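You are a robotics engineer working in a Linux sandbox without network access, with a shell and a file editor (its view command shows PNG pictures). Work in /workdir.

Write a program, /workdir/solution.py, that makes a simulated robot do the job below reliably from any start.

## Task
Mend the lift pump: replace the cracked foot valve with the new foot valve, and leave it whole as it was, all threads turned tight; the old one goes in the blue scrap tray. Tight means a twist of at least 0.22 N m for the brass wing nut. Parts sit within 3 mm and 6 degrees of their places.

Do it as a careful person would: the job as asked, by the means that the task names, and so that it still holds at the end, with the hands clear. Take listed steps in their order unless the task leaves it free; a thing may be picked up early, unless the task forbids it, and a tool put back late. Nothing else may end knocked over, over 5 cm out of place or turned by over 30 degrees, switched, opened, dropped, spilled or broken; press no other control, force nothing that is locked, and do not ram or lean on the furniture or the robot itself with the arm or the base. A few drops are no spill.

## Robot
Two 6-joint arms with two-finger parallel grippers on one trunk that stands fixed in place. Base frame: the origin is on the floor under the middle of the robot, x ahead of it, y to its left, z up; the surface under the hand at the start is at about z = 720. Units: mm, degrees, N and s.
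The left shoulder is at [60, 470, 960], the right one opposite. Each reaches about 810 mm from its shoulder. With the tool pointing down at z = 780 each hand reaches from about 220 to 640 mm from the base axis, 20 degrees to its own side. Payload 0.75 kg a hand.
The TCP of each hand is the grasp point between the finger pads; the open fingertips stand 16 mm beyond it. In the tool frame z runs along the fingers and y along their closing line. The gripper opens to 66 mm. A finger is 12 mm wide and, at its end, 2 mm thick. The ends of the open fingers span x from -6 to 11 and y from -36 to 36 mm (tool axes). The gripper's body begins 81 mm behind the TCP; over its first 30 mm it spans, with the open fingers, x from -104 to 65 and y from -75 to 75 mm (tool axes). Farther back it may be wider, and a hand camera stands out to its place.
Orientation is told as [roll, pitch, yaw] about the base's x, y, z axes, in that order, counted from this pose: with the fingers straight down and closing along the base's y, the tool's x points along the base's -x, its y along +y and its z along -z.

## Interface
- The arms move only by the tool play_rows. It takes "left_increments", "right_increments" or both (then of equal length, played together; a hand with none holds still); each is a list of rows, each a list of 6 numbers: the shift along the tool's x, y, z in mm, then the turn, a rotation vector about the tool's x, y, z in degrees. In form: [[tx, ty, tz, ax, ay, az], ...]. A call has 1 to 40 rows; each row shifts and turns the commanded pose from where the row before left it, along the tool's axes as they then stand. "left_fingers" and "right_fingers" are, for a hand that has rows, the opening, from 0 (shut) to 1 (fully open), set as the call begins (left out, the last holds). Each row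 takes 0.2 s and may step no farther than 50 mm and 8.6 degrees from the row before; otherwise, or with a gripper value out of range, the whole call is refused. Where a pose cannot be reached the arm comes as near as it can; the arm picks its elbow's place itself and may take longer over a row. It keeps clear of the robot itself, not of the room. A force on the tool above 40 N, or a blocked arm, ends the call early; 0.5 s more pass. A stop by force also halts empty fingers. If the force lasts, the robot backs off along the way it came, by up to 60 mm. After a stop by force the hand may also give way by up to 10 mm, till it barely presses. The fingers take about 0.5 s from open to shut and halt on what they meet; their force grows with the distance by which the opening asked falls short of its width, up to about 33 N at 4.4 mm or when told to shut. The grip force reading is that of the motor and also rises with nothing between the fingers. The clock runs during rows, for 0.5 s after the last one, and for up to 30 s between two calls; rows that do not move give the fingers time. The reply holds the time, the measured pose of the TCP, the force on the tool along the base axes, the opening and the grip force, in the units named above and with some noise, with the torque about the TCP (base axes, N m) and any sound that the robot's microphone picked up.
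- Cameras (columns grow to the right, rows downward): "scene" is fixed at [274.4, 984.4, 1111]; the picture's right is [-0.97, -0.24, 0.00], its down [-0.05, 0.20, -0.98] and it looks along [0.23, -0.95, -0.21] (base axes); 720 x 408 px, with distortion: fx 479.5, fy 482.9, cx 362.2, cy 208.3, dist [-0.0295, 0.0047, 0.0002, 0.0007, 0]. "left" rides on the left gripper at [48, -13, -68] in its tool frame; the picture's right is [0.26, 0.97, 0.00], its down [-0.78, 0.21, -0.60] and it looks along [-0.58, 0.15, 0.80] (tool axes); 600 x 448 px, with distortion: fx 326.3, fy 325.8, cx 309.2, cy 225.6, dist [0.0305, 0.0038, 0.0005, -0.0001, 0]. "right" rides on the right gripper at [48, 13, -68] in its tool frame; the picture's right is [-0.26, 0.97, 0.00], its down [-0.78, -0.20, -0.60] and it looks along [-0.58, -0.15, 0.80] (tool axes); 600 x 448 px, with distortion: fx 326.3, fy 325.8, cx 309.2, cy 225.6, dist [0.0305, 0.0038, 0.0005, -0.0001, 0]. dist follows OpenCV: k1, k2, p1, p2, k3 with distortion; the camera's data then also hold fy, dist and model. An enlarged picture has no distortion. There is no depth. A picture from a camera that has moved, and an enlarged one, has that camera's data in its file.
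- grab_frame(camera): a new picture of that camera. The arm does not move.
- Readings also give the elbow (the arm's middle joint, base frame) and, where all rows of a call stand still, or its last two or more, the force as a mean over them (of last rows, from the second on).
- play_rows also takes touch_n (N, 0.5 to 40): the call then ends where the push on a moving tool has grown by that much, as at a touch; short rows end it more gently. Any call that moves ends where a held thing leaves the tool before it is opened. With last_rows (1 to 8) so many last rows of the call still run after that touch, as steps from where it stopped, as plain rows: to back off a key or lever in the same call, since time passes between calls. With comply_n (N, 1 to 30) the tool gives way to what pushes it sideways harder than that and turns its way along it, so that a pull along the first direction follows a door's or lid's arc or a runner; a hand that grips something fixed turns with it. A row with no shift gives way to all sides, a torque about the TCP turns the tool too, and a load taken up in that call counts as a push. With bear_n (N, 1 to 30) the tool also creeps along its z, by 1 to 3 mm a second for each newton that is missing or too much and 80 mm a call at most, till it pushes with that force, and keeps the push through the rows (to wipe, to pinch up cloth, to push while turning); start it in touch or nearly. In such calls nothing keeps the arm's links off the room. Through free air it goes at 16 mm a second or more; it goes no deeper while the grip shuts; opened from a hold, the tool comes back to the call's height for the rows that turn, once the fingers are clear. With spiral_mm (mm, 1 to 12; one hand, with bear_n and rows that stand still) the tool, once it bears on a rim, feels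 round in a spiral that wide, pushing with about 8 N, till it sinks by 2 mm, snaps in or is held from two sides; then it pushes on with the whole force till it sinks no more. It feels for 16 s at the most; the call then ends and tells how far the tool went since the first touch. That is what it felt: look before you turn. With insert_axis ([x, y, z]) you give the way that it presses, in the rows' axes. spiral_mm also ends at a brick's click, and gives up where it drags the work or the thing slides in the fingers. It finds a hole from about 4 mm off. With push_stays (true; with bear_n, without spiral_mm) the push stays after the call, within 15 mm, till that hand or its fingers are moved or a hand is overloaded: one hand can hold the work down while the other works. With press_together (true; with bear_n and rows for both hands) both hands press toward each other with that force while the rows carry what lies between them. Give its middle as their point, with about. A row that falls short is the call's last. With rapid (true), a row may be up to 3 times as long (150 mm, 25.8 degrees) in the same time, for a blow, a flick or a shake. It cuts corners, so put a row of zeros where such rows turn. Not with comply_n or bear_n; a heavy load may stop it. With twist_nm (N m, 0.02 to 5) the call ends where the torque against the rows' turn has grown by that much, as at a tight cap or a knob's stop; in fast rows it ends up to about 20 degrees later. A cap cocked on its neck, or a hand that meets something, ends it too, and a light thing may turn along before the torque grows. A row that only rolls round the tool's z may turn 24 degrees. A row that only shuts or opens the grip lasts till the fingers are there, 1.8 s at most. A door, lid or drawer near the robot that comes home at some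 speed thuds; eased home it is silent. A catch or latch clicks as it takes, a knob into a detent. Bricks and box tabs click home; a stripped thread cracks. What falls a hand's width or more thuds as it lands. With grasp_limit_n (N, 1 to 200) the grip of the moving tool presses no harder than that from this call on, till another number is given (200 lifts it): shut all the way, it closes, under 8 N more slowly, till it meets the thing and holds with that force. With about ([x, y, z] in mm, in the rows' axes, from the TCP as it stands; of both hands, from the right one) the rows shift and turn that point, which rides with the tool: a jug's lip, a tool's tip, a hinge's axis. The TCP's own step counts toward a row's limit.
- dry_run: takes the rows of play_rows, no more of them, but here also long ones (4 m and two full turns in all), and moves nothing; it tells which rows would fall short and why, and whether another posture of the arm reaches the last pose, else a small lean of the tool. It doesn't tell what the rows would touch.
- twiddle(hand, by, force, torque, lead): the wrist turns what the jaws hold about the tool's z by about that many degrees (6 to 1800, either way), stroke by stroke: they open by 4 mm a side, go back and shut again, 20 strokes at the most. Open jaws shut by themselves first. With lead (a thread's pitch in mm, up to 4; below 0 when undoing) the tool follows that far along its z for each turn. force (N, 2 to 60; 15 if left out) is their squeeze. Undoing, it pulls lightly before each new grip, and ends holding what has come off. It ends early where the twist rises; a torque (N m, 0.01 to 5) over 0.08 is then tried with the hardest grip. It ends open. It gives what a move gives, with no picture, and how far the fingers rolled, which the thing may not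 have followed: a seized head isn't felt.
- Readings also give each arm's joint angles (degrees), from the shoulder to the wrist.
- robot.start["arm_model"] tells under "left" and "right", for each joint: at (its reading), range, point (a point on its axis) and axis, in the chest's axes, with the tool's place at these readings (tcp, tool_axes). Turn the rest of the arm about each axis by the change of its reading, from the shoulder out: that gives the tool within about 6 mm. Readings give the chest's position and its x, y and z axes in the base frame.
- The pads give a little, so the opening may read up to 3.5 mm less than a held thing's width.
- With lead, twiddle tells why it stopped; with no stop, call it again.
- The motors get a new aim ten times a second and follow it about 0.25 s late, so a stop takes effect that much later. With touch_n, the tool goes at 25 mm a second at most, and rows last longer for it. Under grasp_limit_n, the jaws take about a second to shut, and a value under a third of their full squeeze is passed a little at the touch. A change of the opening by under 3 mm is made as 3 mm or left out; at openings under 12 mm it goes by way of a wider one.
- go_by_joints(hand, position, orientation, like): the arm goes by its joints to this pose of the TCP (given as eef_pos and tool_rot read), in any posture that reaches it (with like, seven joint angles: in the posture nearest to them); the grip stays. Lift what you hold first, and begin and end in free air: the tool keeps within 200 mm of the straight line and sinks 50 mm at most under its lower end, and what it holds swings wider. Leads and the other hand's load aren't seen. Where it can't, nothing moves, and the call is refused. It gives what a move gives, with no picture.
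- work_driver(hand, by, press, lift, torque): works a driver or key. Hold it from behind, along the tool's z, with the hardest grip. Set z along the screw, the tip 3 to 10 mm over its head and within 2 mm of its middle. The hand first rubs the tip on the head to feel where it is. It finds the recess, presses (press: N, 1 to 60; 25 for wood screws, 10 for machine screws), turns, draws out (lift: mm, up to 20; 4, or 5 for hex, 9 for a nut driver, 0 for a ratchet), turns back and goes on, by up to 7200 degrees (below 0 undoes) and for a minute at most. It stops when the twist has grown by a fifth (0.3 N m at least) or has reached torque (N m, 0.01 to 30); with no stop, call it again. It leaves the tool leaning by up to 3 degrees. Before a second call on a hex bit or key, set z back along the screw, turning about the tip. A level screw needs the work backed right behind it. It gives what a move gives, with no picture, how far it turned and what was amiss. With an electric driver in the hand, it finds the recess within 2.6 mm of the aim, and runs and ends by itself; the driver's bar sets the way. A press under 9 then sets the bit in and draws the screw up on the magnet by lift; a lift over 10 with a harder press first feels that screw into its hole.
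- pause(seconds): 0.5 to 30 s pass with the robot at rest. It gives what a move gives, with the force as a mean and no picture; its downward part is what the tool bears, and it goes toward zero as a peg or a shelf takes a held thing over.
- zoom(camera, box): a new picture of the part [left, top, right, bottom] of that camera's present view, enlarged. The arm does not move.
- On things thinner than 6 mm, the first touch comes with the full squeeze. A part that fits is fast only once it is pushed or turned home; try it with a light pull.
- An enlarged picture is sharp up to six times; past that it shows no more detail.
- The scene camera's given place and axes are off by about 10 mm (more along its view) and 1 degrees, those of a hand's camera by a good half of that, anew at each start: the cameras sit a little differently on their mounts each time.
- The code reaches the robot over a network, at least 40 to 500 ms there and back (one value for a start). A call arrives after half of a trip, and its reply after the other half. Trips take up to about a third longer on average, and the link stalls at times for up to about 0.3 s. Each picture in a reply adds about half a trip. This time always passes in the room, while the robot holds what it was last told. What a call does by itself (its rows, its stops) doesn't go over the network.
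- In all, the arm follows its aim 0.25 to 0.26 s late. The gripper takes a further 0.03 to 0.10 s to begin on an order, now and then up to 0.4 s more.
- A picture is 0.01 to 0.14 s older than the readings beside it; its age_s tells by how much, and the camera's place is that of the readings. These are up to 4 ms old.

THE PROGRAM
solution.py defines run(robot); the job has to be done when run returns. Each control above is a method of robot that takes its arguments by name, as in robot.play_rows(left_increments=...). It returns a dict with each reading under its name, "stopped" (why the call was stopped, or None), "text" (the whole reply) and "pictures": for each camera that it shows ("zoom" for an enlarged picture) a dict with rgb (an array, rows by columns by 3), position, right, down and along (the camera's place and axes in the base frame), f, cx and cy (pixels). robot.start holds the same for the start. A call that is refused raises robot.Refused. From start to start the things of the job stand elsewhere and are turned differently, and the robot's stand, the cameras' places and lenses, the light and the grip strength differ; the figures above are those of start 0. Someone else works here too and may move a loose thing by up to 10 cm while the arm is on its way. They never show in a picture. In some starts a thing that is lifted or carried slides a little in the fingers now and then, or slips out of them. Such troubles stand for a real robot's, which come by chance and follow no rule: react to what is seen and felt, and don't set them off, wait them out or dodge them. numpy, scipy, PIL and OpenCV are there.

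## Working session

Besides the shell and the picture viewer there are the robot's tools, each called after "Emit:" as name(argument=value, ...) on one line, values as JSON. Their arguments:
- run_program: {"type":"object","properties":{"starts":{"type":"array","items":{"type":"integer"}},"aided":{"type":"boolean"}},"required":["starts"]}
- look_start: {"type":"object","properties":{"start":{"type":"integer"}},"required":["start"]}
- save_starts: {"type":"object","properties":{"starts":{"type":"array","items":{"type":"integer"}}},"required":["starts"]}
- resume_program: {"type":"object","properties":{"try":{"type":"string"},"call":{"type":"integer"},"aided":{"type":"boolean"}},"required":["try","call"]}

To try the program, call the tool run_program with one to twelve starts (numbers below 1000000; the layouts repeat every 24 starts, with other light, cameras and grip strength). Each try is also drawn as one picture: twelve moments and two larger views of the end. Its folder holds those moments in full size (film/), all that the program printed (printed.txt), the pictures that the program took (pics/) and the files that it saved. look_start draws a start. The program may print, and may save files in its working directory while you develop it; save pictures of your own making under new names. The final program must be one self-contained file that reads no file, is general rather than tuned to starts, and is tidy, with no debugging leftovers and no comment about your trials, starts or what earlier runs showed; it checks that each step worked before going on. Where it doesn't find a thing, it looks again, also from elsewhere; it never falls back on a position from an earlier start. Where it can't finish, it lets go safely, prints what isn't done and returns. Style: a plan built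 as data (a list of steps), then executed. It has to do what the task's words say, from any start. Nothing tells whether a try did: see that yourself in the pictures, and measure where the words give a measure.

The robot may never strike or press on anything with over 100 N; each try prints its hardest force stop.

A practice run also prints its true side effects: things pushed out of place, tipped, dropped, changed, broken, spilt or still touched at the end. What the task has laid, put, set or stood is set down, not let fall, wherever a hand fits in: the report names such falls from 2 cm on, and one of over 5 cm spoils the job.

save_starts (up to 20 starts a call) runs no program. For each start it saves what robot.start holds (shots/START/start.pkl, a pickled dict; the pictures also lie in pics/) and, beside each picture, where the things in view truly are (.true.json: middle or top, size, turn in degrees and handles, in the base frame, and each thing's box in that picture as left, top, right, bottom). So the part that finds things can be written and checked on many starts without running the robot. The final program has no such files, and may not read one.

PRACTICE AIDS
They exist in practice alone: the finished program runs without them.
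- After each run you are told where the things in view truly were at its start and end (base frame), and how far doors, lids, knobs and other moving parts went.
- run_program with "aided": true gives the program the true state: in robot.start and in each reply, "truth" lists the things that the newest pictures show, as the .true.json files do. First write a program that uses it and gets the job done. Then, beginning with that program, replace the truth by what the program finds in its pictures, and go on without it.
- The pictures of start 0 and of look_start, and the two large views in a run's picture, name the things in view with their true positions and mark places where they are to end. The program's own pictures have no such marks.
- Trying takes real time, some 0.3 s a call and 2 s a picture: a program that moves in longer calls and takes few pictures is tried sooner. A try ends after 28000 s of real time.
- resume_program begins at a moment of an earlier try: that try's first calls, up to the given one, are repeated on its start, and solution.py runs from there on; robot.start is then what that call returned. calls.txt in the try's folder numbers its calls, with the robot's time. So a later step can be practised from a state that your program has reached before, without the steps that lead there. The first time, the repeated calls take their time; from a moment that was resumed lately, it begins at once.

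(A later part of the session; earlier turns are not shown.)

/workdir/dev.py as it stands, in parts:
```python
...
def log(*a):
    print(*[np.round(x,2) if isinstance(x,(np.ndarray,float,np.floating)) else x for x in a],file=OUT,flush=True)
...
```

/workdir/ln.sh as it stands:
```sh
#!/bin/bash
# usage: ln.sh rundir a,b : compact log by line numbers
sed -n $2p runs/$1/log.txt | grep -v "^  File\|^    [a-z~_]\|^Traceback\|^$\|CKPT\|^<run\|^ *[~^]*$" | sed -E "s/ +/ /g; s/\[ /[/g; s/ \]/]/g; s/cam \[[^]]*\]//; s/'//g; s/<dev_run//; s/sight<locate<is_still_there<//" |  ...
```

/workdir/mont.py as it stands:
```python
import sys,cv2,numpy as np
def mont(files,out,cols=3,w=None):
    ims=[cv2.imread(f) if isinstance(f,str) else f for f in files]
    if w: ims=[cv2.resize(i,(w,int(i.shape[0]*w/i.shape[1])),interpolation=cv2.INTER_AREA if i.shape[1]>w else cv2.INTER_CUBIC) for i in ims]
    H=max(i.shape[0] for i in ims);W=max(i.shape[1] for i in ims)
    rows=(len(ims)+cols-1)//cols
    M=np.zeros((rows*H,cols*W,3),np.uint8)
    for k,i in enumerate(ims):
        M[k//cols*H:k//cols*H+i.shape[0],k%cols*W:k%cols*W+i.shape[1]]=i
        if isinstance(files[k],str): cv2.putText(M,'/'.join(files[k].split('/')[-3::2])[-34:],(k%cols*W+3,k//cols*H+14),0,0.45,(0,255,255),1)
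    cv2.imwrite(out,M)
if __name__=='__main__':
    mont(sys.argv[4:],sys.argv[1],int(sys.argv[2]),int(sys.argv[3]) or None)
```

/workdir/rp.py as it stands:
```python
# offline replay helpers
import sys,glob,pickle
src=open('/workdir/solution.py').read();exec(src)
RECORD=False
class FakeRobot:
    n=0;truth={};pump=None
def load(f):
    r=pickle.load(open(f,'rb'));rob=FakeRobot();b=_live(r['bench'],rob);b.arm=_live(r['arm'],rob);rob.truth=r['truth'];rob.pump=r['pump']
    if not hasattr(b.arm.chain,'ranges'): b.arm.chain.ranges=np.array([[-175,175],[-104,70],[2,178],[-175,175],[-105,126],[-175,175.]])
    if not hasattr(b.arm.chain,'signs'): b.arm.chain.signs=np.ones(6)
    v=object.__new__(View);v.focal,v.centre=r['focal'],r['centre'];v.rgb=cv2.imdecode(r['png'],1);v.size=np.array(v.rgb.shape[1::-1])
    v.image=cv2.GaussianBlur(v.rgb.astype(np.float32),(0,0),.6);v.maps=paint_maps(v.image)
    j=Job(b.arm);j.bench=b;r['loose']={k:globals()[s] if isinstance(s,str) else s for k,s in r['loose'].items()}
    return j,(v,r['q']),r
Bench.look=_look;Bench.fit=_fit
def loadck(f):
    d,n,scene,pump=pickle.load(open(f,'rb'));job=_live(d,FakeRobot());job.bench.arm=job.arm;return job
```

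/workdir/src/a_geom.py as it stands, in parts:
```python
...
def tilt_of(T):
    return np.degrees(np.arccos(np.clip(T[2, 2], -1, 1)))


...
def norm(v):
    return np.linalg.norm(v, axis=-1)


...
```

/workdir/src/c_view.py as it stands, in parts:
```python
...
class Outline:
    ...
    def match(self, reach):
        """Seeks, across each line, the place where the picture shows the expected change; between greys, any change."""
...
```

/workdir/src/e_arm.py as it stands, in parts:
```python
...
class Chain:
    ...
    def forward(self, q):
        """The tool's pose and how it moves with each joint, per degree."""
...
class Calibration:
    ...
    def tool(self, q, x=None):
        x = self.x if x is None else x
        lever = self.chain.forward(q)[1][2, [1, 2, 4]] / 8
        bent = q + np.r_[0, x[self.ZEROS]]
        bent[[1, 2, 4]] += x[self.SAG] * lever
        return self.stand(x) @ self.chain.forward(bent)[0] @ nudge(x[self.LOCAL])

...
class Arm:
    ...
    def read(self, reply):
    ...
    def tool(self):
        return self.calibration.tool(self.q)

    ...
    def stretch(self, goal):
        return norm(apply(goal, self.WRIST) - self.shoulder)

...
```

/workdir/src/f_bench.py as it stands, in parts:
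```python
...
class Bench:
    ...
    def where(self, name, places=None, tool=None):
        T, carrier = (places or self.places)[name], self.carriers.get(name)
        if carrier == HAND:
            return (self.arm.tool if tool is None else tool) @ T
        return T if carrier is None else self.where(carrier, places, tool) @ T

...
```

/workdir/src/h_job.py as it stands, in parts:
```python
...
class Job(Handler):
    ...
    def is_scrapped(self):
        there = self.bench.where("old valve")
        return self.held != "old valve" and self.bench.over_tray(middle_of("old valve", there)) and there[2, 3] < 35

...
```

Emit:
run_program(starts=[40,41,42,43,44,45,46,47,48,49,50,51], aided=true)

```text
start 40: the program ran to its end; ended at 1330 s after 658 calls; force stops 0; side effects: none; picture: runs/035_start40/film.png
truly, at the start (base frame, mm): new foot valve middle [351.0, 443.0, 732.0], turned 23.0 degrees; pump barrel middle [432.0, 280.0, 810.0], turned -90.0 degrees; pump plunger middle [455.0, 280.0, 844.0], turned -90.0 degrees; pump head middle [455.0, 280.0, 872.0], turned -90.0 degrees; brass wing nut middle [455.0, 332.0, 884.0], turned -90.0 degrees; brass wing nut middle [455.0, 228.0, 884.0], turned -90.0 degrees; red pump knob middle [455.0, 280.0, 913.0], turned -90.0 degrees; blue scrap tray top [380.0, -40.0, 724.0], turned -90.0 degrees; pale roller middle [470.0, -547.0, 793.0], turned -90.0 degrees; pale roller middle [470.0, -625.0, 793.0], turned -90.0 degrees; brass bush middle [345.0, -540.0, 731.0], turned -90.0 degrees; brass bush middle [345.0, -608.0, 731.0], turned -90.0 degrees; roller holder middle [470.0, -625.0, 734.0], turned -90.0 degrees; dark king roller middle [470.0, -703.0, 805.0], turned -90.0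 degrees; brass bush middle [345.0, -676.0, 731.0], turned -90.0 degrees; wing nut middle [300.0, -765.0, 733.0], turned -20.0 degrees
truly, at the end (base frame, mm): pump barrel middle [432.0, 280.0, 810.0], turned -91.0 degrees; pump plunger middle [455.0, 279.0, 844.0], turned -91.0 degrees; pump head middle [455.0, 279.0, 872.0], turned -90.0 degrees; brass wing nut middle [455.0, 332.0, 884.0], turned 15.0 degrees; brass wing nut middle [455.0, 228.0, 884.0], turned -73.0 degrees; red pump knob middle [455.0, 279.0, 913.0], turned -87.0 degrees; cracked foot valve middle [376.0, -23.0, 736.0], turned 179.0 degrees; blue scrap tray top [380.0, -40.0, 724.0], turned -90.0 degrees; pale roller middle [470.0, -547.0, 793.0], turned -90.0 degrees; pale roller middle [470.0, -625.0, 793.0], turned -90.0 degrees; brass bush middle [345.0, -540.0, 731.0], turned -90.0 degrees; brass bush middle [345.0, -608.0, 731.0], turned -90.0 degrees; roller holder middle [470.0, -625.0, 734.0], turned -90.0 degrees; dark king roller middle [470.0, -703.0, 805.0], turned -90.0 degrees; brass bush middle [345.0, -676.0, 731.0], turned -90.0 degrees; leaflet middle [691.0, 239.0, 853.0], turned -90.0 degrees
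done

start 41: the program ran to its end; ended at 1131 s after 704 calls; force stops 0; side effects: none; picture: runs/035_start41/film.png
truly, at the start (base frame, mm): new foot valve middle [399.0, 271.0, 732.0], turned -156.0 degrees; pump barrel middle [532.0, 280.0, 810.0], turned -90.0 degrees; pump plunger middle [555.0, 280.0, 844.0], turned -90.0 degrees; pump head middle [555.0, 280.0, 872.0], turned -90.0 degrees; brass wing nut middle [555.0, 332.0, 884.0], turned -90.0 degrees; brass wing nut middle [555.0, 228.0, 884.0], turned -90.0 degrees; red pump knob middle [555.0, 280.0, 913.0], turned -90.0 degrees; blue scrap tray top [480.0, -40.0, 724.0], turned -90.0 degrees; brass bush middle [375.0, -546.0, 731.0], turned -90.0 degrees; brass bush middle [445.0, -540.0, 731.0], turned -90.0 degrees; pale roller middle [570.0, -547.0, 793.0], turned -90.0 degrees; brass bush middle [375.0, -614.0, 731.0], turned -90.0 degrees; brass bush middle [445.0, -608.0, 731.0], turned -90.0 degrees; pale roller middle [570.0, -625.0, 793.0], turned -90.0 degrees; brass bush middle [445.0, -676.0, 731.0], turned -90.0 degrees; brass bush middle [375.0, -682.0, 731.0], turned -90.0 degrees
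truly, at the end (base frame, mm): pump barrel middle [532.0, 280.0, 810.0], turned -90.0 degrees; pump plunger middle [555.0, 280.0, 844.0], turned -90.0 degrees; pump head middle [555.0, 280.0, 872.0], turned -91.0 degrees; brass wing nut middle [555.0, 332.0, 884.0], turned -16.0 degrees; brass wing nut middle [555.0, 228.0, 884.0], turned 29.0 degrees; red pump knob middle [555.0, 280.0, 913.0], turned -90.0 degrees; cracked foot valve middle [482.0, -22.0, 736.0], turned -105.0 degrees; blue scrap tray top [480.0, -40.0, 724.0], turned -90.0 degrees; brass bush middle [375.0, -546.0, 731.0], turned -90.0 degrees; brass bush middle [445.0, -540.0, 731.0], turned -90.0 degrees; pale roller middle [570.0, -547.0, 793.0], turned -90.0 degrees; brass bush middle [375.0, -614.0, 731.0], turned -90.0 degrees; brass bush middle [445.0, -608.0, 731.0], turned -90.0 degrees; pale roller middle [570.0, -625.0, 793.0], turned -90.0 degrees; brass bush middle [445.0, -676.0, 731.0], turned -90.0 degrees; brass bush middle [375.0, -682.0, 731.0], turned -90.0 degrees
done

start 42: the program ran to its end; ended at 1688 s after 774 calls; force stops 0; side effects: none; picture: runs/035_start42/film.png
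truly, at the start (base frame, mm): new foot valve middle [433.0, 305.0, 732.0], turned -167.0 degrees; pump barrel middle [532.0, 280.0, 810.0], turned -90.0 degrees; pump plunger middle [555.0, 280.0, 844.0], turned -90.0 degrees; pump head middle [555.0, 280.0, 872.0], turned -90.0 degrees; brass wing nut middle [555.0, 332.0, 884.0], turned -90.0 degrees; brass wing nut middle [555.0, 228.0, 884.0], turned -90.0 degrees; red pump knob middle [555.0, 280.0, 913.0], turned -90.0 degrees; blue scrap tray top [480.0, -40.0, 724.0], turned -90.0 degrees; brass bush middle [375.0, -546.0, 731.0], turned -90.0 degrees; brass bush middle [445.0, -540.0, 731.0], turned -90.0 degrees; pale roller middle [570.0, -547.0, 793.0], turned -90.0 degrees; brass bush middle [375.0, -614.0, 731.0], turned -90.0 degrees; brass bush middle [445.0, -608.0, 731.0], turned -90.0 degrees; pale roller middle [570.0, -625.0, 793.0], turned -90.0 degrees; brass bush middle [445.0, -676.0, 731.0], turned -90.0 degrees; brass bush middle [375.0, -682.0, 731.0], turned -90.0 degrees
truly, at the end (base frame, mm): pump barrel middle [531.0, 280.0, 810.0], turned -90.0 degrees; pump plunger middle [554.0, 280.0, 844.0], turned -90.0 degrees; pump head middle [554.0, 280.0, 872.0], turned -90.0 degrees; brass wing nut middle [555.0, 332.0, 884.0], turned -11.0 degrees; brass wing nut middle [555.0, 228.0, 884.0], turned 98.0 degrees; red pump knob middle [554.0, 280.0, 913.0], turned -93.0 degrees; cracked foot valve middle [488.0, -25.0, 736.0], turned -102.0 degrees; blue scrap tray top [480.0, -40.0, 724.0], turned -90.0 degrees; brass bush middle [375.0, -546.0, 731.0], turned -90.0 degrees; brass bush middle [445.0, -540.0, 731.0], turned -90.0 degrees; pale roller middle [570.0, -547.0,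 793.0], turned -90.0 degrees; brass bush middle [375.0, -614.0, 731.0], turned -90.0 degrees; brass bush middle [445.0, -608.0, 731.0], turned -90.0 degrees; pale roller middle [570.0, -625.0, 793.0], turned -90.0 degrees; brass bush middle [445.0, -676.0, 731.0], turned -90.0 degrees; brass bush middle [375.0, -682.0, 731.0], turned -90.0 degrees
trouble 13 a part slipped out of the fingers
done

start 43: the program ran to its end; ended at 1602 s after 766 calls; force stops 3, the hardest at 49 N; side effects: none; picture: runs/035_start43/film.png
truly, at the start (base frame, mm): new foot valve middle [303.0, 319.0, 732.0], turned -178.0 degrees; pump barrel middle [432.0, 330.0, 810.0], turned -90.0 degrees; pump head middle [455.0, 330.0, 872.0], turned -90.0 degrees; brass wing nut middle [455.0, 382.0, 884.0], turned -90.0 degrees; brass wing nut middle [455.0, 278.0, 884.0], turned -90.0 degrees; red pump knob middle [455.0, 330.0, 913.0], turned -90.0 degrees; blue scrap tray top [380.0, 10.0, 724.0], turned -90.0 degrees; pale roller middle [470.0, -497.0, 793.0], turned -90.0 degrees; pale roller middle [470.0, -575.0, 793.0], turned -90.0 degrees; brass bush middle [345.0, -490.0, 731.0], turned -90.0 degrees; brass bush middle [345.0, -558.0, 731.0], turned -90.0 degrees; dark king roller middle [470.0, -653.0, 805.0], turned -90.0 degrees; brass bush middle [275.0, -496.0, 731.0], turned -90.0 degrees; roller holder middle [470.0, -575.0, 734.0], turned -90.0 degrees; brass bush middle [275.0, -564.0, 731.0], turned -90.0 degrees; brass bush middle [345.0, -626.0, 731.0], turned -90.0 degrees
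truly, at the end (base frame, mm): new foot valve middle [456.0, 330.0, 767.0], turned -35.0 degrees; pump barrel middle [432.0, 331.0, 810.0], turned -91.0 degrees; pump plunger middle [455.0, 330.0, 844.0], turned -90.0 degrees; pump head middle [455.0, 330.0, 872.0], turned -91.0 degrees; brass wing nut middle [455.0, 382.0, 885.0], turned 50.0 degrees; brass wing nut middle [455.0, 278.0, 884.0], turned -39.0 degrees; red pump knob middle [455.0, 330.0, 913.0], turned -90.0 degrees; cracked foot valve middle [383.0, 9.0, 736.0], turned -166.0 degrees; blue scrap tray top [380.0, 10.0, 724.0], turned -90.0 degrees; pale roller middle [470.0, -497.0, 793.0], turned -90.0 degrees; pale roller middle [470.0, -575.0, 793.0], turned -90.0 degrees; brass bush middle [345.0, -490.0, 731.0], turned -90.0 degrees; brass bush middle [345.0, -558.0, 731.0], turned -90.0 degrees; dark king roller middle [470.0, -653.0, 805.0], turned -90.0 degrees; brass bush middle [275.0, -496.0, 731.0], turned -90.0 degrees; roller holder middle [470.0, -575.0, 734.0], turned -90.0 degrees
trouble 9 the new valve does not go into its place
done

start 44: the program ran to its end; ended at 1203 s after 641 calls; force stops 0; side effects: none; picture: runs/035_start44/film.png
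truly, at the start (base frame, mm): new foot valve middle [303.0, 236.0, 732.0], turned 156.0 degrees; pump barrel middle [432.0, 280.0, 810.0], turned -90.0 degrees; pump plunger middle [455.0, 280.0, 844.0], turned -90.0 degrees; pump head middle [455.0, 280.0, 872.0], turned -90.0 degrees; brass wing nut middle [455.0, 332.0, 884.0], turned -90.0 degrees; brass wing nut middle [455.0, 228.0, 884.0], turned -90.0 degrees; red pump knob middle [455.0, 280.0, 913.0], turned -90.0 degrees; blue scrap tray top [380.0, -40.0, 724.0], turned -90.0 degrees; pale roller middle [470.0, -547.0, 793.0], turned -90.0 degrees; pale roller middle [470.0, -625.0, 793.0], turned -90.0 degrees; brass bush middle [345.0, -540.0, 731.0], turned -90.0 degrees; brass bush middle [275.0, -546.0, 731.0], turned -90.0 degrees; brass bush middle [345.0, -608.0, 731.0], turned -90.0 degrees; roller holder middle [470.0, -625.0, 734.0], turned -90.0 degrees; dark king roller middle [470.0, -703.0, 805.0], turned -90.0 degrees; brass bush middle [275.0, -614.0, 731.0], turned -90.0 degrees
truly, at the end (base frame, mm): pump barrel middle [432.0, 279.0, 810.0], turned -91.0 degrees; pump plunger middle [456.0, 279.0, 844.0], turned -92.0 degrees; pump head middle [455.0, 279.0, 872.0], turned -90.0 degrees; brass wing nut middle [455.0, 332.0, 884.0], turned 38.0 degrees; brass wing nut middle [455.0, 228.0, 884.0], turned -104.0 degrees; red pump knob middle [456.0, 279.0, 913.0], turned -91.0 degrees; cracked foot valve middle [376.0, -42.0, 736.0], turned 180.0 degrees; blue scrap tray top [380.0, -40.0, 724.0], turned -90.0 degrees; pale roller middle [470.0, -547.0, 793.0], turned -90.0 degrees; pale roller middle [470.0, -625.0, 793.0], turned -90.0 degrees; brass bush middle [345.0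, -540.0, 731.0], turned -90.0 degrees; brass bush middle [275.0, -546.0, 731.0], turned -90.0 degrees; brass bush middle [345.0, -608.0, 731.0], turned -90.0 degrees; roller holder middle [470.0, -625.0, 734.0], turned -90.0 degrees; dark king roller middle [470.0, -703.0, 805.0], turned -90.0 degrees; brass bush middle [275.0, -614.0, 731.0], turned -90.0 degrees
done

start 45: the program ran to its end; ended at 1335 s after 768 calls; force stops 0; side effects: none; picture: runs/035_start45/film.png
truly, at the start (base frame, mm): new foot valve middle [389.0, 350.0, 732.0], turned 29.0 degrees; pump barrel middle [532.0, 280.0, 810.0], turned -90.0 degrees; pump plunger middle [555.0, 280.0, 844.0], turned -90.0 degrees; pump head middle [555.0, 280.0, 872.0], turned -90.0 degrees; brass wing nut middle [555.0, 332.0, 884.0], turned -90.0 degrees; brass wing nut middle [555.0, 228.0, 884.0], turned -90.0 degrees; red pump knob middle [555.0, 280.0, 913.0], turned -90.0 degrees; blue scrap tray top [480.0, -40.0, 724.0], turned -90.0 degrees; blue scrap tray middle [480.0, -40.0, 734.0], turned -90.0 degrees
truly, at the end (base frame, mm): pump barrel middle [532.0, 280.0, 810.0], turned -91.0 degrees; pump plunger middle [555.0, 280.0, 844.0], turned -91.0 degrees; pump head middle [555.0, 280.0, 872.0], turned -90.0 degrees; brass wing nut middle [555.0, 332.0, 884.0], turned -6.0 degrees; brass wing nut middle [555.0, 228.0, 884.0], turned 21.0 degrees; red pump knob middle [555.0, 280.0, 913.0], turned -90.0 degrees; cracked foot valve middle [480.0, -24.0, 736.0], turned -104.0 degrees; blue scrap tray top [480.0, -40.0, 724.0], turned -90.0 degrees; brass bush middle [375.0, -546.0, 731.0], turned -90.0 degrees; brass bush middle [445.0, -540.0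, 731.0], turned -90.0 degrees; pale roller middle [570.0, -547.0, 793.0], turned -90.0 degrees; brass bush middle [375.0, -614.0, 731.0], turned -90.0 degrees; brass bush middle [445.0, -608.0, 731.0], turned -90.0 degrees; pale roller middle [570.0, -625.0, 793.0], turned -90.0 degrees; brass bush middle [375.0, -682.0, 731.0], turned -90.0 degrees; brass bush middle [445.0, -676.0, 731.0], turned -90.0 degrees
trouble 10 the barrel and its head are not down
done

start 46: the program ran to its end; ended at 1525 s after 856 calls; force stops 0; side effects: none; picture: runs/035_start46/film.png
truly, at the start (base frame, mm): new foot valve middle [370.0, 385.0, 732.0], turned 99.0 degrees; pump barrel middle [532.0, 280.0, 810.0], turned -90.0 degrees; pump head middle [555.0, 280.0, 872.0], turned -90.0 degrees; brass wing nut middle [555.0, 332.0, 884.0], turned -90.0 degrees; brass wing nut middle [555.0, 228.0, 884.0], turned -90.0 degrees; red pump knob middle [555.0, 280.0, 913.0], turned -90.0 degrees; blue scrap tray top [480.0, -40.0, 724.0], turned -90.0 degrees; blue scrap tray middle [480.0, -40.0, 734.0], turned -90.0 degrees
truly, at the end (base frame, mm): new foot valve middle [554.0, 281.0, 767.0], turned 82.0 degrees; pump barrel middle [533.0, 281.0, 810.0], turned -90.0 degrees; pump plunger middle [556.0, 281.0, 844.0], turned -89.0 degrees; pump head middle [555.0, 281.0, 872.0], turned -90.0 degrees; brass wing nut middle [555.0, 332.0, 884.0], turned 48.0 degrees; brass wing nut middle [555.0, 228.0, 884.0], turned -90.0 degrees; red pump knob middle [556.0, 281.0, 913.0], turned -85.0 degrees; cracked foot valve middle [485.0, -29.0, 736.0], turned -113.0 degrees; brass bush middle [375.0, -546.0, 731.0], turned -90.0 degrees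; brass bush middle [445.0, -540.0, 731.0], turned -90.0 degrees; pale roller middle [570.0, -547.0, 793.0], turned -90.0 degrees; brass bush middle [375.0, -614.0, 731.0], turned -90.0 degrees; brass bush middle [445.0, -608.0, 731.0], turned -90.0 degrees; pale roller middle [570.0, -625.0, 793.0], turned -90.0 degrees; brass bush middle [375.0, -682.0, 731.0], turned -90.0 degrees; leaflet middle [751.0, 206.0, 853.0], turned -91.0 degrees
trouble 8 a part slipped out of the fingers
trouble 8 the hand could not be lined up with the old valve
trouble 8 the hand could not be lined up with the old valve
trouble 8 the hand could not be lined up with the old valve
done

start 47: the program ran to its end; ended at 1166 s after 713 calls; force stops 1, the hardest at 48 N; side effects: none; picture: runs/035_start47/film.png
truly, at the start (base frame, mm): new foot valve middle [351.0, 274.0, 732.0], turned 95.0 degrees; pump barrel middle [532.0, 280.0, 810.0], turned -90.0 degrees; pump head middle [555.0, 280.0, 872.0], turned -90.0 degrees; brass wing nut middle [555.0, 332.0, 884.0], turned -90.0 degrees; brass wing nut middle [555.0, 228.0, 884.0], turned -90.0 degrees; red pump knob middle [555.0, 280.0, 913.0], turned -90.0 degrees; blue scrap tray top [480.0, -40.0, 724.0], turned -90.0 degrees; blue scrap tray middle [480.0, -40.0, 734.0], turned -90.0 degrees
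truly, at the end (base frame, mm): pump barrel middle [532.0, 281.0, 810.0], turned -90.0 degrees; pump plunger middle [555.0, 281.0, 844.0], turned -91.0 degrees; pump head middle [556.0, 280.0, 872.0], turned -90.0 degrees; brass wing nut middle [555.0, 332.0, 884.0], turned 32.0 degrees; brass wing nut middle [555.0, 228.0, 884.0], turned -120.0 degrees; red pump knob middle [555.0, 280.0, 913.0], turned -95.0 degrees; cracked foot valve middle [482.0, -27.0, 736.0], turned -105.0 degrees; blue scrap tray top [480.0, -40.0, 724.0], turned -90.0 degrees; brass bush middle [375.0, -546.0, 731.0], turned -90.0 degrees; brass bush middle [445.0, -540.0, 731.0], turned -90.0 degrees; pale roller middle [570.0, -547.0, 793.0], turned -90.0 degrees; brass bush middle [375.0, -614.0, 731.0], turned -90.0 degrees; brass bush middle [445.0, -608.0, 731.0], turned -90.0 degrees; pale roller middle [570.0, -625.0, 793.0], turned -90.0 degrees; brass bush middle [375.0, -682.0, 731.0], turned -90.0 degrees; brass bush middle [445.0, -676.0, 731.0], turned -90.0 degrees
done

start 48: the program ran to its end; ended at 1316 s after 711 calls; force stops 0; side effects: none; picture: runs/035_start48/film.png
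truly, at the start (base frame, mm): new foot valve middle [396.0, 290.0, 732.0], turned -60.0 degrees; pump barrel middle [532.0, 280.0, 810.0], turned -90.0 degrees; pump plunger middle [555.0, 280.0, 844.0], turned -90.0 degrees; pump head middle [555.0, 280.0, 872.0], turned -90.0 degrees; brass wing nut middle [555.0, 332.0, 884.0], turned -90.0 degrees; brass wing nut middle [555.0, 228.0, 884.0], turned -90.0 degrees; red pump knob middle [555.0, 280.0, 913.0], turned -90.0 degrees; blue scrap tray top [480.0, -40.0, 724.0], turned -90.0 degrees; brass bush middle [375.0, -546.0, 731.0], turned -90.0 degrees; brass bush middle [445.0, -540.0, 731.0], turned -90.0 degrees; pale roller middle [570.0, -547.0, 793.0], turned -90.0 degrees; brass bush middle [375.0, -614.0, 731.0], turned -90.0 degrees; brass bush middle [445.0, -608.0, 731.0], turned -90.0 degrees; pale roller middle [570.0, -625.0, 793.0], turned -90.0 degrees; brass bush middle [445.0, -676.0, 731.0], turned -90.0 degrees; brass bush middle [375.0, -682.0, 731.0], turned -90.0 degrees
truly, at the end (base frame, mm): pump barrel middle [533.0, 281.0, 810.0], turned -89.0 degrees; pump plunger middle [556.0, 280.0, 845.0], turned -87.0 degrees; pump head middle [556.0, 280.0, 872.0], turned -90.0 degrees; brass wing nut middle [555.0, 332.0, 885.0], turned 62.0 degrees; brass wing nut middle [555.0, 228.0, 884.0], turned -46.0 degrees; red pump knob middle [556.0, 280.0, 913.0], turned -88.0 degrees; cracked foot valve middle [482.0, -24.0, 736.0], turned -105.0 degrees; blue scrap tray top [480.0, -40.0, 724.0], turned -90.0 degrees; brass bush middle [375.0, -546.0, 731.0], turned -90.0 degrees; brass bush middle [445.0, -540.0, 731.0], turned -90.0 degrees; pale roller middle [570.0, -547.0, 793.0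], turned -90.0 degrees; brass bush middle [375.0, -614.0, 731.0], turned -90.0 degrees; brass bush middle [445.0, -608.0, 731.0], turned -90.0 degrees; pale roller middle [570.0, -625.0, 793.0], turned -90.0 degrees; brass bush middle [445.0, -676.0, 731.0], turned -90.0 degrees; brass bush middle [375.0, -682.0, 731.0], turned -90.0 degrees
done

start 49: the program ran to its end; ended at 1330 s after 652 calls; force stops 0; side effects: none; picture: runs/035_start49/film.png
truly, at the start (base frame, mm): new foot valve middle [352.0, 366.0, 732.0], turned 127.0 degrees; pump barrel middle [482.0, 330.0, 810.0], turned -90.0 degrees; pump head middle [505.0, 330.0, 872.0], turned -90.0 degrees; brass wing nut middle [505.0, 382.0, 884.0], turned -90.0 degrees; brass wing nut middle [505.0, 278.0, 884.0], turned -90.0 degrees; red pump knob middle [505.0, 330.0, 913.0], turned -90.0 degrees; blue scrap tray top [430.0, 10.0, 724.0], turned -90.0 degrees; pale roller middle [520.0, -497.0, 793.0], turned -90.0 degrees; brass bush middle [395.0, -490.0, 731.0], turned -90.0 degrees; pale roller middle [520.0, -575.0, 793.0], turned -90.0 degrees; brass bush middle [325.0, -496.0, 731.0], turned -90.0 degrees; brass bush middle [395.0, -558.0, 731.0], turned -90.0 degrees; brass bush middle [325.0, -564.0, 731.0], turned -90.0 degrees; dark king roller middle [520.0, -653.0, 805.0], turned -90.0 degrees; brass bush middle [395.0, -626.0, 731.0], turned -90.0 degrees; roller holder middle [520.0, -575.0, 734.0], turned -90.0 degrees
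truly, at the end (base frame, mm): pump barrel middle [481.0, 331.0, 810.0], turned -91.0 degrees; pump plunger middle [504.0, 330.0, 844.0], turned -90.0 degrees; pump head middle [504.0, 330.0, 872.0], turned -90.0 degrees; brass wing nut middle [505.0, 382.0, 884.0], turned 25.0 degrees; brass wing nut middle [505.0, 278.0, 884.0], turned -1.0 degrees; red pump knob middle [504.0, 330.0, 913.0], turned -85.0 degrees; cracked foot valve middle [429.0, 10.0, 736.0], turned 179.0 degrees; blue scrap tray top [430.0, 10.0, 724.0], turned -90.0 degrees; pale roller middle [520.0, -497.0, 793.0], turned -90.0 degrees; brass bush middle [395.0, -490.0, 731.0], turned -90.0 degrees; pale roller middle [520.0, -575.0, 793.0], turned -90.0 degrees; brass bush middle [325.0, -496.0, 731.0], turned -90.0 degrees; brass bush middle [395.0, -558.0, 731.0], turned -90.0 degrees; brass bush middle [325.0, -564.0, 731.0], turned -90.0 degrees; dark king roller middle [520.0, -653.0, 805.0], turned -90.0 degrees; brass bush middle [395.0, -626.0, 731.0], turned -90.0 degrees
done

start 50: the program ran to its end; ended at 580 s after 353 calls; force stops 0; side effects: none; picture: runs/035_start50/film.png
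truly, at the start (base frame, mm): new foot valve middle [391.0, 263.0, 732.0], turned 102.0 degrees; pump barrel middle [532.0, 280.0, 810.0], turned -90.0 degrees; pump plunger middle [555.0, 280.0, 844.0], turned -90.0 degrees; pump head middle [555.0, 280.0, 872.0], turned -90.0 degrees; brass wing nut middle [555.0, 332.0, 884.0], turned -90.0 degrees; brass wing nut middle [555.0, 228.0, 884.0], turned -90.0 degrees; red pump knob middle [555.0, 280.0, 913.0], turned -90.0 degrees; blue scrap tray top [480.0, -40.0, 724.0], turned -90.0 degrees; blue scrap tray middle [480.0, -40.0, 734.0], turned -90.0 degrees
truly, at the end (base frame, mm): new foot valve middle [391.0, 263.0, 732.0], turned 102.0 degrees; pump plunger middle [396.0, 531.0, 805.0], turned -55.0 degrees; pump head middle [396.0, 531.0, 832.0], turned -55.0 degrees; brass wing nut middle [523.0, 457.0, 733.0], turned -24.0 degrees; brass wing nut middle [421.0, 161.0, 733.0], turned -66.0 degrees; red pump knob middle [419.0, 398.0, 738.0], turned -79.0 degrees; cracked foot valve middle [484.0, -59.0, 736.0], turned 77.0 degrees; blue scrap tray top [480.0, -40.0, 724.0], turned -90.0 degrees; blue scrap tray middle [480.0, -40.0, 734.0], turned -90.0 degrees; brass bush middle [375.0, -546.0, 731.0], turned -90.0 degrees; brass bush middle [445.0, -540.0, 731.0], turned -90.0 degrees; pale roller middle [570.0, -547.0, 793.0], turned -90.0 degrees; brass bush middle [375.0, -614.0, 731.0], turned -90.0 degrees; brass bush middle [445.0, -608.0, 731.0], turned -90.0 degrees; pale roller middle [570.0, -625.0, 793.0], turned -90.0 degrees; brass bush middle [375.0, -682.0, 731.0], turned -90.0 degrees
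trouble 8 the arm did not get to where it was sent
trouble 8 the hand has no room to take the old valve
trouble 8 the hand has no room to take the old valve
trouble 8 the hand has no room to take the old valve
trouble 8 the hand has no room to take the old valve
trouble 8 the hand has no room to take the old valve
failed 8 lay the cracked valve in the tray

start 51: the program ran to its end; ended at 1317 s after 646 calls; force stops 0; side effects: none; picture: runs/035_start51/film.png
truly, at the start (base frame, mm): new foot valve middle [333.0, 363.0, 732.0], turned 94.0 degrees; pump barrel middle [432.0, 280.0, 810.0], turned -90.0 degrees; pump plunger middle [455.0, 280.0, 844.0], turned -90.0 degrees; pump head middle [455.0, 280.0, 872.0], turned -90.0 degrees; brass wing nut middle [455.0, 332.0, 884.0], turned -90.0 degrees; brass wing nut middle [455.0, 228.0, 884.0], turned -90.0 degrees; red pump knob middle [455.0, 280.0, 913.0], turned -90.0 degrees; blue scrap tray top [380.0, -40.0, 724.0], turned -90.0 degrees; blue scrap tray middle [380.0, -40.0, 734.0], turned -90.0 degrees
truly, at the end (base frame, mm): pump barrel middle [431.0, 281.0, 810.0], turned -90.0 degrees; pump plunger middle [455.0, 281.0, 844.0], turned -91.0 degrees; pump head middle [455.0, 280.0, 872.0], turned -90.0 degrees; brass wing nut middle [455.0, 332.0, 884.0], turned 4.0 degrees; brass wing nut middle [455.0, 228.0, 884.0], turned -61.0 degrees; red pump knob middle [454.0, 280.0, 913.0], turned -84.0 degrees; cracked foot valve middle [378.0, -22.0, 736.0], turned 178.0 degrees; blue scrap tray top [380.0, -40.0, 724.0], turned -90.0 degrees; pale roller middle [470.0, -547.0, 793.0], turned -90.0 degrees; brass bush middle [345.0, -540.0, 731.0], turned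 -90.0 degrees; pale roller middle [470.0, -625.0, 793.0], turned -90.0 degrees; brass bush middle [275.0, -546.0, 731.0], turned -90.0 degrees; brass bush middle [345.0, -608.0, 731.0], turned -90.0 degrees; brass bush middle [275.0, -614.0, 731.0], turned -90.0 degrees; roller holder middle [470.0, -625.0, 734.0], turned -90.0 degrees; dark king roller middle [470.0, -703.0, 805.0], turned -90.0 degrees
done
```

```bash
cd /workdir && cat > st.sh <<'E'
#!/bin/bash
# usage: st.sh rundir step [first-trouble-only] : log of one step
n=$(grep -n "===== $2 " runs/$1/log.txt | head -1| cut -d: -f1); m=$(grep -n "${3:-===== $(($2+1)) }" runs/$1/log.txt | head -1| cut -d: -f1)
./ln.sh $1 $n,${m:-99999}
E
chmod +x st.sh; LAG=1 W=190 ./st.sh 035_start50 8 "TROUBLE 8 .*no room" | tail -28
```

```text
[312] LOOK check_hold<pick_up<scrap_old_valve<run [old valve, base]  {old valve: (191, 152), base: (409, 384)} 0.2s
 old valve [-2.37 -0.43 62.9 -0.53] tilt 0 [0.44 -0.13] hold [3.22 0.13 28.04] [-6.31 -0.07]
 truth new foot valve [-164. -17.] z [0. 23.] yaw -168.0 tilt 0
 truth cracked foot valve [-2. 0.] z [63. 86.] yaw 0.0 tilt 0
[313] t=514 move<travel<scrap_old_valve tips [-2.12 -2.16 195.31] yaw -80 q6 -61 lean 6.1 lag [-0.06 -1.72 -0.04 0.02 -0.27 0.99] F [0 -1 -4] Tz -0.08 w 20.5
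[314] t=518 move<travel<scrap_old_valve tips [-77.93 -307.72 104.21] yaw -93 q6 -46 lean 17.9 lag [0.39 0.83 -1.58 0.46 0.73 0.27] F [1 -1 2] Tz 0.08 w 20.5
[315] LOOK spot<sight<locate<scrap_old_valve [tray]  {tray: (54, 54), base: (0, 0)} 1.2s
 tray [-75.45 -322.61 0. 0.14] tilt 0 [0. 0.]
 truth blue scrap tray [-75. -320.] z [0. 28.] yaw 0.0 tilt 0
[316] t=528 move<travel<set_down tips [-76.01 -332.34 49.45] yaw 89 q6 143 lean 22.4 lag [0.56 1.25 -2.27 0.24 1.04 0.73] F [2 -2 3] Tz -0.06 w 20.5
[317] LOOK check_hold<set_down<scrap_old_valve<run [old valve]  {old valve: (178, 156), base: (0, 0)} 0.1s
 old valve [-71.88 -338.69 36.19 162.52] tilt 26 [-16.44 18.72] hold [2.82 0.01 31.17] [-4.96 0.21]
 truth new foot valve [-164. -17.] z [0. 23.] yaw -168.0 tilt 0
 truth cracked foot valve [-75. -334.] z [17. 69.] yaw 162.0 tilt 25
[318] t=532 move<set_down<scrap_old_valve tips [-73.57 -336.27 31.09] yaw 89 q6 143 lean 22.6 lag [0.58 0.78 -0.66 0.27 0.13 0.53] F [2 -1 6] Tz -0.09 w 20.5
[319] t=533 feel<set_down<scrap_old_valve tips [-72.5 -338.38 29.52] yaw 89 q6 143 lean 23.5 lag [0.47 1.2 0.08 0.24 0.54 0.61] F [6 -7 10] Tz -0.06 w 20.7
[320] t=534 bear<relax<back_off<set_down tips [-72.82 -337.74 29.58] yaw 89 q6 143 lean 23.3 lag [0.14 0.06 -0.35 0.53 0.23 0.36] F [-2 4 3] Tz -0.05 w 20.7
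[321] t=536 grip<back_off<set_down<scrap_old_valve tips [-72.55 -337.92 31.87] yaw 89 q6 143 lean 23.2 lag [0.14 0.08 0.07 0.55 -0.27 0.38] F [-1 1 1] Tz 0.05 w 32.8
[322] t=538 move<back_off<set_down tips [-77.84 -330.59 43.76] yaw 88 q6 142 lean 21.2 lag [0.2 -1.25 -1.25 0.45 0.45 0.34] F [5 -7 -5] Tz 0.07 w 32.8
TROUBLE 8 Trouble(the arm did not get to where it was sent)
[324] t=539 bear<relax<back_off<recover tips [-78.09 -330.82 43.77] yaw 88 q6 142 lean 21.2 lag [0.18 -0.23 -1.08 0.23 0.4 0.38] F [6 -7 0] Tz 0.04 w 32.8
[325] t=540 grip<back_off<recover tips [-78.09 -330.82 43.77] yaw 88 q6 142 lean 21.2 lag [0.18 -0.23 -1.08 0.23 0.4 0.38] F [5 -7 -1] Tz 0.0 w 32.8
[326] t=542 move<back_off<recover tips [-77.79 -329.87 69.63] yaw 88 q6 142 lean 21.2 lag [0.22 -0.86 -2.19 0.61 1.11 0.19] F [6 -7 -4] Tz -0.02 w 32.8
[327] t=548 move<travel<watch tips [-181.92 -260.48 169.42] yaw -30 q6 27 lean 0.7 lag [0.34 -0.71 -1.37 0.65 0.47 -0.12] F [5 -7 -2] Tz 0.09 w 65.7
[328] LOOK spot<find<scrap_old_valve [tray, base]  {tray: (132, 88), base: (29, 29)} 0.4s
 tray [-74.73 -322.21 0. 0.58] tilt 0 [0. 0.]
 truth blue scrap tray [-75. -320.] z [0. 28.] yaw 0.0 tilt 0
TROUBLE 8 Trouble(the hand has no room to take the old valve)
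```

```bash
cd /workdir && cat > z3.py <<'E'
exec(open('rp.py').read())
for f in ('runs/035_start50/ck_fail8_0.pkl','runs/033_start31/ck_fail12_0.pkl','runs/033_start31/ck_12.pkl','runs/035_start50/ck_8.pkl'):
    j=loadck(f);a=j.arm;b=j.bench
    print('q',a.q,'droop',a.droop,'stretch',a.stretch(a.tool),[round(a.stretch(a.calibration.tool(a.q+np.eye(6)[2]*d)),1) for d in (-20,-10,-1,1,10,20)])
    J=a.chain.forward(a.q)[1];u,s,v=np.linalg.svd(J);print(s,v[-2:]);print(a.calibration.x[6:14])
j=loadck('runs/035_start50/ck_fail8_1.pkl');b=j.bench;T=b.where('old valve');print(T[:3,3],tilt_of(T),j.is_scrapped())
E
python z3.py; for s in 40 41 42 43 44 45 46 47 48 49 51; do ./st.sh 035_start$s 8 | grep "feel<set_down" | tail -1; done
```

```text
q [ 53.36  65.75  37.09  -6.7   55.98 142.41] droop [ 0.19 -0.23 -1.09  0.33  0.39  0.37] stretch 590.4949404681372 [np.float64(604.9), np.float64(600.0), np.float64(591.6), np.float64(589.3), np.float64(576.5), np.float64(558.1)]
[14.4  11.97  3.42  1.35  0.53  0.25] [[ 0.17  0.04 -0.04 -0.66  0.05  0.73]
 [ 0.    0.32 -0.71  0.05  0.62 -0.07]]
[ 0.13  0.02  1.77  0.64 -1.43  0.17  0.28 -0.  ]
q [32.78 46.75 39.32  1.01 73.04 73.6 ] droop [-0.08 -3.29  0.7   0.1  -0.66 -0.86] stretch 588.3874129608033 [np.float64(604.3), np.float64(598.6), np.float64(589.6), np.float64(587.1), np.float64(573.6), np.float64(554.5)]
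[13.05 11.53  4.    1.24  0.65  0.25] [[-0.21  0.01 -0.    0.69  0.01  0.7 ]
 [ 0.    0.35 -0.71 -0.    0.61 -0.01]]
[ 0.69 -0.54 -1.13 -1.03 -0.93  0.1   0.18 -0.2 ]
q [ 31.05  48.82  46.74   6.09  64.74 -65.5 ] droop [-0.12 -0.87  0.57  0.06 -0.93  0.05] stretch 577.5091795390107 [np.float64(600.4), np.float64(591.2), np.float64(579.1), np.float64(575.9), np.float64(559.4), np.float64(537.0)]
[13.3  11.5   3.99  1.3   0.59  0.31] [[ 0.19 -0.03  0.03 -0.66 -0.05 -0.72]
 [-0.   -0.32  0.68  0.03 -0.65  0.06]]
[ 0.62 -0.49 -1.15 -1.05 -0.96  0.08  0.18 -0.17]
q [-11.24   8.48 118.12   1.12  53.34  80.52] droop [ 0.28 -0.7   0.56 -0.33 -0.18  1.11] stretch 361.419866596481 [np.float64(440.7), np.float64(402.6), np.float64(365.7), np.float64(357.1), np.float64(317.4), np.float64(271.0)]
[9.8  6.67 4.32 1.49 0.63 0.49] [[ 0.01 -0.35  0.51 -0.   -0.79  0.01]
 [ 0.27  0.   -0.01 -0.56  0.01  0.79]]
[ 0.15  0.09  1.79  0.61 -1.43  0.17  0.24  0.  ]
[ -71.65 -341.15    4.  ] 0.0 True
[299] t=579 feel<set_down<scrap_old_valve tips [-76.33 -303.95 17.44] yaw 10 q6 76 lean 7.4  F [-10 17 6] Tz -0.07 w 20.7
[309] t=503 feel<set_down<scrap_old_valve tips [-75.21 -306.49 22.82] yaw -95 q6 -48 lean 16.2  F [-11 12 10] Tz 0.12 w 20.7
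[339] t=720 feel<set_down<scrap_old_valve tips [-67.71 -310.24 21.53] yaw -93 q6 -49 lean 19.7  F [-11 12 8] Tz 0.07 w 20.6
[287] t=592 feel<set_down<scrap_old_valve tips [-68.26 -321.8 19.17] yaw 25 q6 84 lean 7.0  F [-7 12 9] Tz -0.05 w 20.7
[295] t=532 feel<set_down<scrap_old_valve tips [-75.31 -322.59 18.55] yaw 10 q6 69 lean 8.2  F [-6 13 7] Tz -0.13 w 20.6
[327] t=547 feel<set_down<scrap_old_valve tips [-74.43 -310.1 23.55] yaw -94 q6 -49 lean 17.0  F [-12 12 9] Tz -0.09 w 20.6
[486] t=897 feel<set_down<scrap_old_valve tips [-72.48 -312.7 23.26] yaw -94 q6 -49 lean 20.6  F [1 -1 6] Tz 0.02 w 20.7
[360] t=572 feel<set_down<scrap_old_valve tips [-74.35 -312.51 24.31] yaw -95 q6 -50 lean 18.7  F [-10 12 8] Tz -0.07 w 20.9
[306] t=570 feel<set_down<scrap_old_valve tips [-74.91 -310.21 22.21] yaw -94 q6 -51 lean 17.6  F [4 -4 7] Tz -0.03 w 20.6
[306] t=604 feel<set_down<scrap_old_valve tips [-74.52 -320.21 18.94] yaw 10 q6 66 lean 8.3  F [-9 13 7] Tz -0.13 w 20.5
[298] t=583 feel<set_down<scrap_old_valve tips [-74.77 -303.54 19.42] yaw 9 q6 73 lean 8.3  F [-7 14 8] Tz -0.14 w 20.6
```

```bash
cd /workdir && cat > mv.py <<'E'
# things that moved while not near the hand
import re,glob,sys,numpy as np
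for d in sorted(g for a in sys.argv[1:] for g in glob.glob(f'runs/{a}_*')):
    last={};step=None
    try: L=open(d+'/log.txt')
    except: continue
    for l in L:
        if l.startswith('====='): step=int(l.split()[1])
        m=re.match(r'\s+truth (.*?) \[\s*(\S+)\s+(\S+?)\s*\] z \[\s*(\S+)',l)
        if m and 'nut' not in m.group(1):
            p=np.array([float(m.group(i)) for i in (2,3,4)]);n=m.group(1)
            if n in last and abs(p[2])<6 and abs(last[n][0][2])<6 and np.linalg.norm(p-last[n][0])>12: print(d,n,last[n],p,step)
            last[n]=(p,step)
E
python mv.py 025 026 028 029 030 033 035 | grep -v "028_start[^2]" | cut -c1-150 | head -40
```

```text
runs/026_start12 new foot valve (array([-129.,  -10.,    0.]), 8) [-175.  -46.    0.] 8
runs/026_start14 red pump knob (array([-135., -114.,    0.]), 2) [-171.  -74.   -1.] 16
runs/029_start16 red pump knob (array([-134.,  127.,    0.]), 6) [  6. 271.   0.] 6
runs/029_start18 red pump knob (array([-136., -114.,    0.]), 5) [-223. -124.    0.] 5
runs/029_start19 red pump knob (array([-164.,  110.,    0.]), 6) [-90. 227.   0.] 6
runs/033_start7 new foot valve (array([-178.19,  -18.38,    0.  ]), 8) [-258.8    18.38    0.  ] 9
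runs/035_start43 new foot valve (array([-152.,  -11.,    0.]), 9) [-208.  -18.    0.] 9
```

```bash
cd /workdir && W=170 ./st.sh 035_start46 8 "TROUBLE 8 .*lined" | grep -v "truth new" | sed -n '14,62p'
```

```text
[298] t=512 move<travel<watch tips [-0.77 -0.95 167.78] yaw -80 q6 -60 lean 5.3  F [4 -1 -3] Tz -0.11 w 33.0
[299] t=516 move<travel<watch tips [-56.52 -0.4 168.6] yaw 0 q6 25 lean 0.2  F [11 -5 0] Tz -0.09 w 66.0
[300] LOOK close_in [old valve, base]  {old valve: (72, 38), base: (519, 464)} 0.1s
 old valve [-0.36 -0.09 35.91 0.04] tilt 0 [0.02 -0.02]
 truth cracked foot valve [0. 0.] z [36. 59.] yaw 0.0 tilt 0
[301] t=522 move<travel<close_in tips [0.35 -2.04 90.93] yaw -80 q6 -61 lean 6.0  F [1 -2 2] Tz 0.07 w 33.0
[302] LOOK close_in<reach_for [old valve, base]  {old valve: (140, 78), base: (659, 608)} 0.1s
 old valve [-0.34 -0.05 35.86 0.06] tilt 0 [0.09 -0.07]
 truth cracked foot valve [0. 0.] z [36. 59.] yaw 0.0 tilt 0
[303] t=524 move<adjust<close_in tips [-0.31 -4.92 65.3] yaw -80 q6 -61 lean 5.8  F [0 0 2] Tz 0.11 w 33.0
[304] t=525 move<adjust<close_in tips [-0.4 -2.88 63.6] yaw -80 q6 -62 lean 5.9  F [13 -5 -3] Tz 0.06 w 33.0
[305] LOOK close_in<reach_for [base]  {old valve: (148, 61), base: (867, 777)} 0.2s
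 truth cracked foot valve [0. 0.] z [36. 59.] yaw 0.0 tilt 0
[306] t=528 move<travel<watch tips [-0.21 -2.85 168.6] yaw -81 q6 -60 lean 5.7  F [1 -2 -5] Tz -0.04 w 33.0
[307] t=532 move<travel<watch tips [-56.27 -1.12 170.82] yaw 0 q6 26 lean 0.1  F [11 -3 -2] Tz -0.1 w 66.0
[308] LOOK close_in [old valve, base]  {old valve: (73, 43), base: (514, 456)} 0.1s
 old valve [-0.37 0.08 35.9 -0.01] tilt 0 [0.01 -0.01]
 truth cracked foot valve [0. 0.] z [36. 59.] yaw 0.0 tilt 0
[309] t=538 move<travel<close_in tips [0.23 -1.2 90.52] yaw -80 q6 -61 lean 6.1  F [1 -1 2] Tz 0.04 w 33.0
[310] LOOK close_in<reach_for [old valve, base]  {old valve: (137, 75), base: (674, 619)} 0.1s
 old valve [-0.31 -0.09 35.81 0.05] tilt 0 [0.05 -0.03]
 truth cracked foot valve [0. 0.] z [36. 59.] yaw 0.0 tilt 0
[311] t=540 move<adjust<close_in tips [0.22 -5.16 65.9] yaw -80 q6 -61 lean 6.0  F [2 0 2] Tz 0.0 w 33.0
[312] t=541 move<adjust<close_in tips [0.22 -4.74 65.36] yaw -80 q6 -61 lean 5.9  F [0 0 4] Tz 0.08 w 33.0
[313] t=542 move<adjust<close_in tips [0.16 -3.29 64.08] yaw -80 q6 -62 lean 5.9  F [7 -3 -4] Tz 0.08 w 33.0
[314] LOOK close_in<reach_for [base]  {old valve: (150, 65), base: (867, 782)} 0.3s
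 truth cracked foot valve [0. 0.] z [36. 59.] yaw 0.0 tilt 0
[315] t=546 move<travel<watch tips [0.77 -2.04 169.15] yaw -80 q6 -60 lean 5.6  F [0 -1 -5] Tz -0.07 w 33.0
[316] t=550 move<travel<watch tips [-55.67 -2.25 170.63] yaw 0 q6 26 lean 0.1  F [11 -4 -2] Tz -0.08 w 66.0
[317] LOOK close_in [old valve, base]  {old valve: (74, 45), base: (519, 462)} 0.1s
 old valve [-0.41 -0.01 35.91 -0.] tilt 0 [0. 0.]
 truth cracked foot valve [0. 0.] z [36. 59.] yaw 0.0 tilt 0
[318] t=555 move<travel<close_in tips [0.11 -2.71 90.52] yaw -80 q6 -61 lean 5.9  F [1 0 3] Tz 0.05 w 33.0
[319] LOOK close_in<reach_for [old valve, base]  {old valve: (143, 70), base: (658, 594)} 0.1s
 old valve [-0.3 -0.15 35.9 0.15] tilt 0 [0.09 -0.04]
 truth cracked foot valve [0. 0.] z [36. 59.] yaw 0.0 tilt 0
[320] t=557 move<adjust<close_in tips [0.71 -2.54 66.04] yaw -80 q6 -61 lean 5.9  F [0 -1 3] Tz 0.06 w 33.0
[321] LOOK close_in<reach_for [base]  {old valve: (145, 64), base: (883, 822)} 0.2s
 truth cracked foot valve [0. 0.] z [36. 59.] yaw 0.0 tilt 0
[322] t=561 move<travel<watch tips [2. -1.19 169.52] yaw -80 q6 -60 lean 5.7  F [3 -1 -4] Tz -0.09 w 33.0
[323] t=565 move<travel<watch tips [-56.83 -0.72 169.58] yaw 0 q6 25 lean 0.2  F [11 -4 -1] Tz -0.09 w 66.0
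[324] LOOK close_in [old valve, base]  {old valve: (72, 42), base: (516, 468)} 0.1s
 old valve [-0.31 -0. 35.94 -0.02] tilt 0 [0.01 -0.02]
 truth cracked foot valve [0. 0.] z [36. 59.] yaw 0.0 tilt 0
[325] t=570 move<travel<close_in tips [0.53 -2.44 90.36] yaw -80 q6 -61 lean 6.0  F [0 -1 2] Tz 0.05 w 33.0
[326] LOOK close_in<reach_for [old valve, base]  {old valve: (141, 67), base: (662, 605)} 0.1s
 old valve [-0.33 -0.14 35.93 0.16] tilt 0 [0.06 -0.05]
 truth cracked foot valve [0. 0.] z [36. 59.] yaw 0.0 tilt 0
[327] t=572 move<adjust<close_in tips [0.66 -2.38 66.75] yaw -80 q6 -61 lean 6.1  F [0 -1 3] Tz 0.02 w 33.0
```

```bash
cd /workdir && W=170 ./st.sh 035_start46 8 "TROUBLE 8 .*lined" | grep -v "truth new" | sed -n '1,13p'; grep -n "TROUBLE\|heard\|left the tool" runs/035_start46/log.txt | cut -c1-150; python mont.py v/m.png 3 600 runs/035_start46/f0300_oldvalve.jpg runs/035_start46/f0302_oldvalve.jpg runs/035_start46/f0305_oldvalve.jpg; for d in runs/035_*; do echo $(basename $d) $(grep "LOOK.*{'old valve'" $d/log.txt | head -4| sed -E "s/.*\{'old valve': \(([0-9]*), ([0-9]*)\).*/\1:\2/"); done
```

```text
===== 8 lay the cracked valve in the tray real 690
[291] t=500 move<travel<watch tips [-176.31 -258.91 164.95] yaw -30 q6 26 lean 1.3  F [-10 13 -2] Tz 0.07 w 66.0
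[292] LOOK spot<find<scrap_old_valve [tray, base]  {tray: (106, 64), base: (49, 49)} 0.3s
 tray [-76.28 -322.41 0. 0.23] tilt 0 [0. 0.]
 truth blue scrap tray [-75. -320.] z [0. 28.] yaw 0.0 tilt 0
[293] t=506 move<travel<close_in tips [-0.28 1.71 87.49] yaw -80 q6 -61 lean 5.5  F [0 -1 3] Tz 0.08 w 33.0
[294] LOOK close_in<reach_for [old valve, base]  {old valve: (132, 72), base: (738, 673)} 0.1s
 old valve [-0.34 -0.11 35.91 -0.18] tilt 0 [0.07 -0.08]
 truth cracked foot valve [0. 0.] z [36. 59.] yaw 0.0 tilt 0
[295] t=508 move<adjust<close_in tips [-1.37 -3.36 65.06] yaw -80 q6 -61 lean 5.8  F [1 0 3] Tz 0.06 w 33.0
[296] t=509 move<adjust<close_in tips [-0.55 -2.54 64.02] yaw -80 q6 -62 lean 5.7  F [-8 2 1] Tz 0.05 w 33.0
[297] LOOK close_in<reach_for [base]  {old valve: (149, 66), base: (895, 784)} 0.2s
 truth cracked foot valve [0. 0.] z [36. 59.] yaw 0.0 tilt 0
48:   [26] play_rows: heard: pop
506:   [333] play_rows: stopped in row 10 (left hand): the held thing left the tool; the commanded pose is now the measured one
507:TROUBLE 8 Slip('a part slipped out of the fingers')
614:TROUBLE 8 Trouble('the hand could not be lined up with the old valve')
711:TROUBLE 8 Trouble('the hand could not be lined up with the old valve')
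818:TROUBLE 8 Trouble('the hand could not be lined up with the old valve')
1425:   [842] play_rows: heard: snap
035_start40 178:137 195:135 179:154 180:158
035_start41 146:120 151:103 156:125 154:131
035_start42 153:96 162:114 154:112 160:132
035_start43 140:116 140:109 136:104 128:112
035_start44 174:128 193:135 169:148 169:134
035_start45 177:143 178:121 174:129 170:149
035_start46 132:72 149:66 72:38 140:78
035_start47 144:107 151:97 143:102 142:117
035_start48 178:147 196:133 186:158 181:166
035_start49 189:143 211:131 187:155 185:148
035_start50 159:87 185:85 84:48 162:93
035_start51 171:128 190:120 167:136 170:137
```

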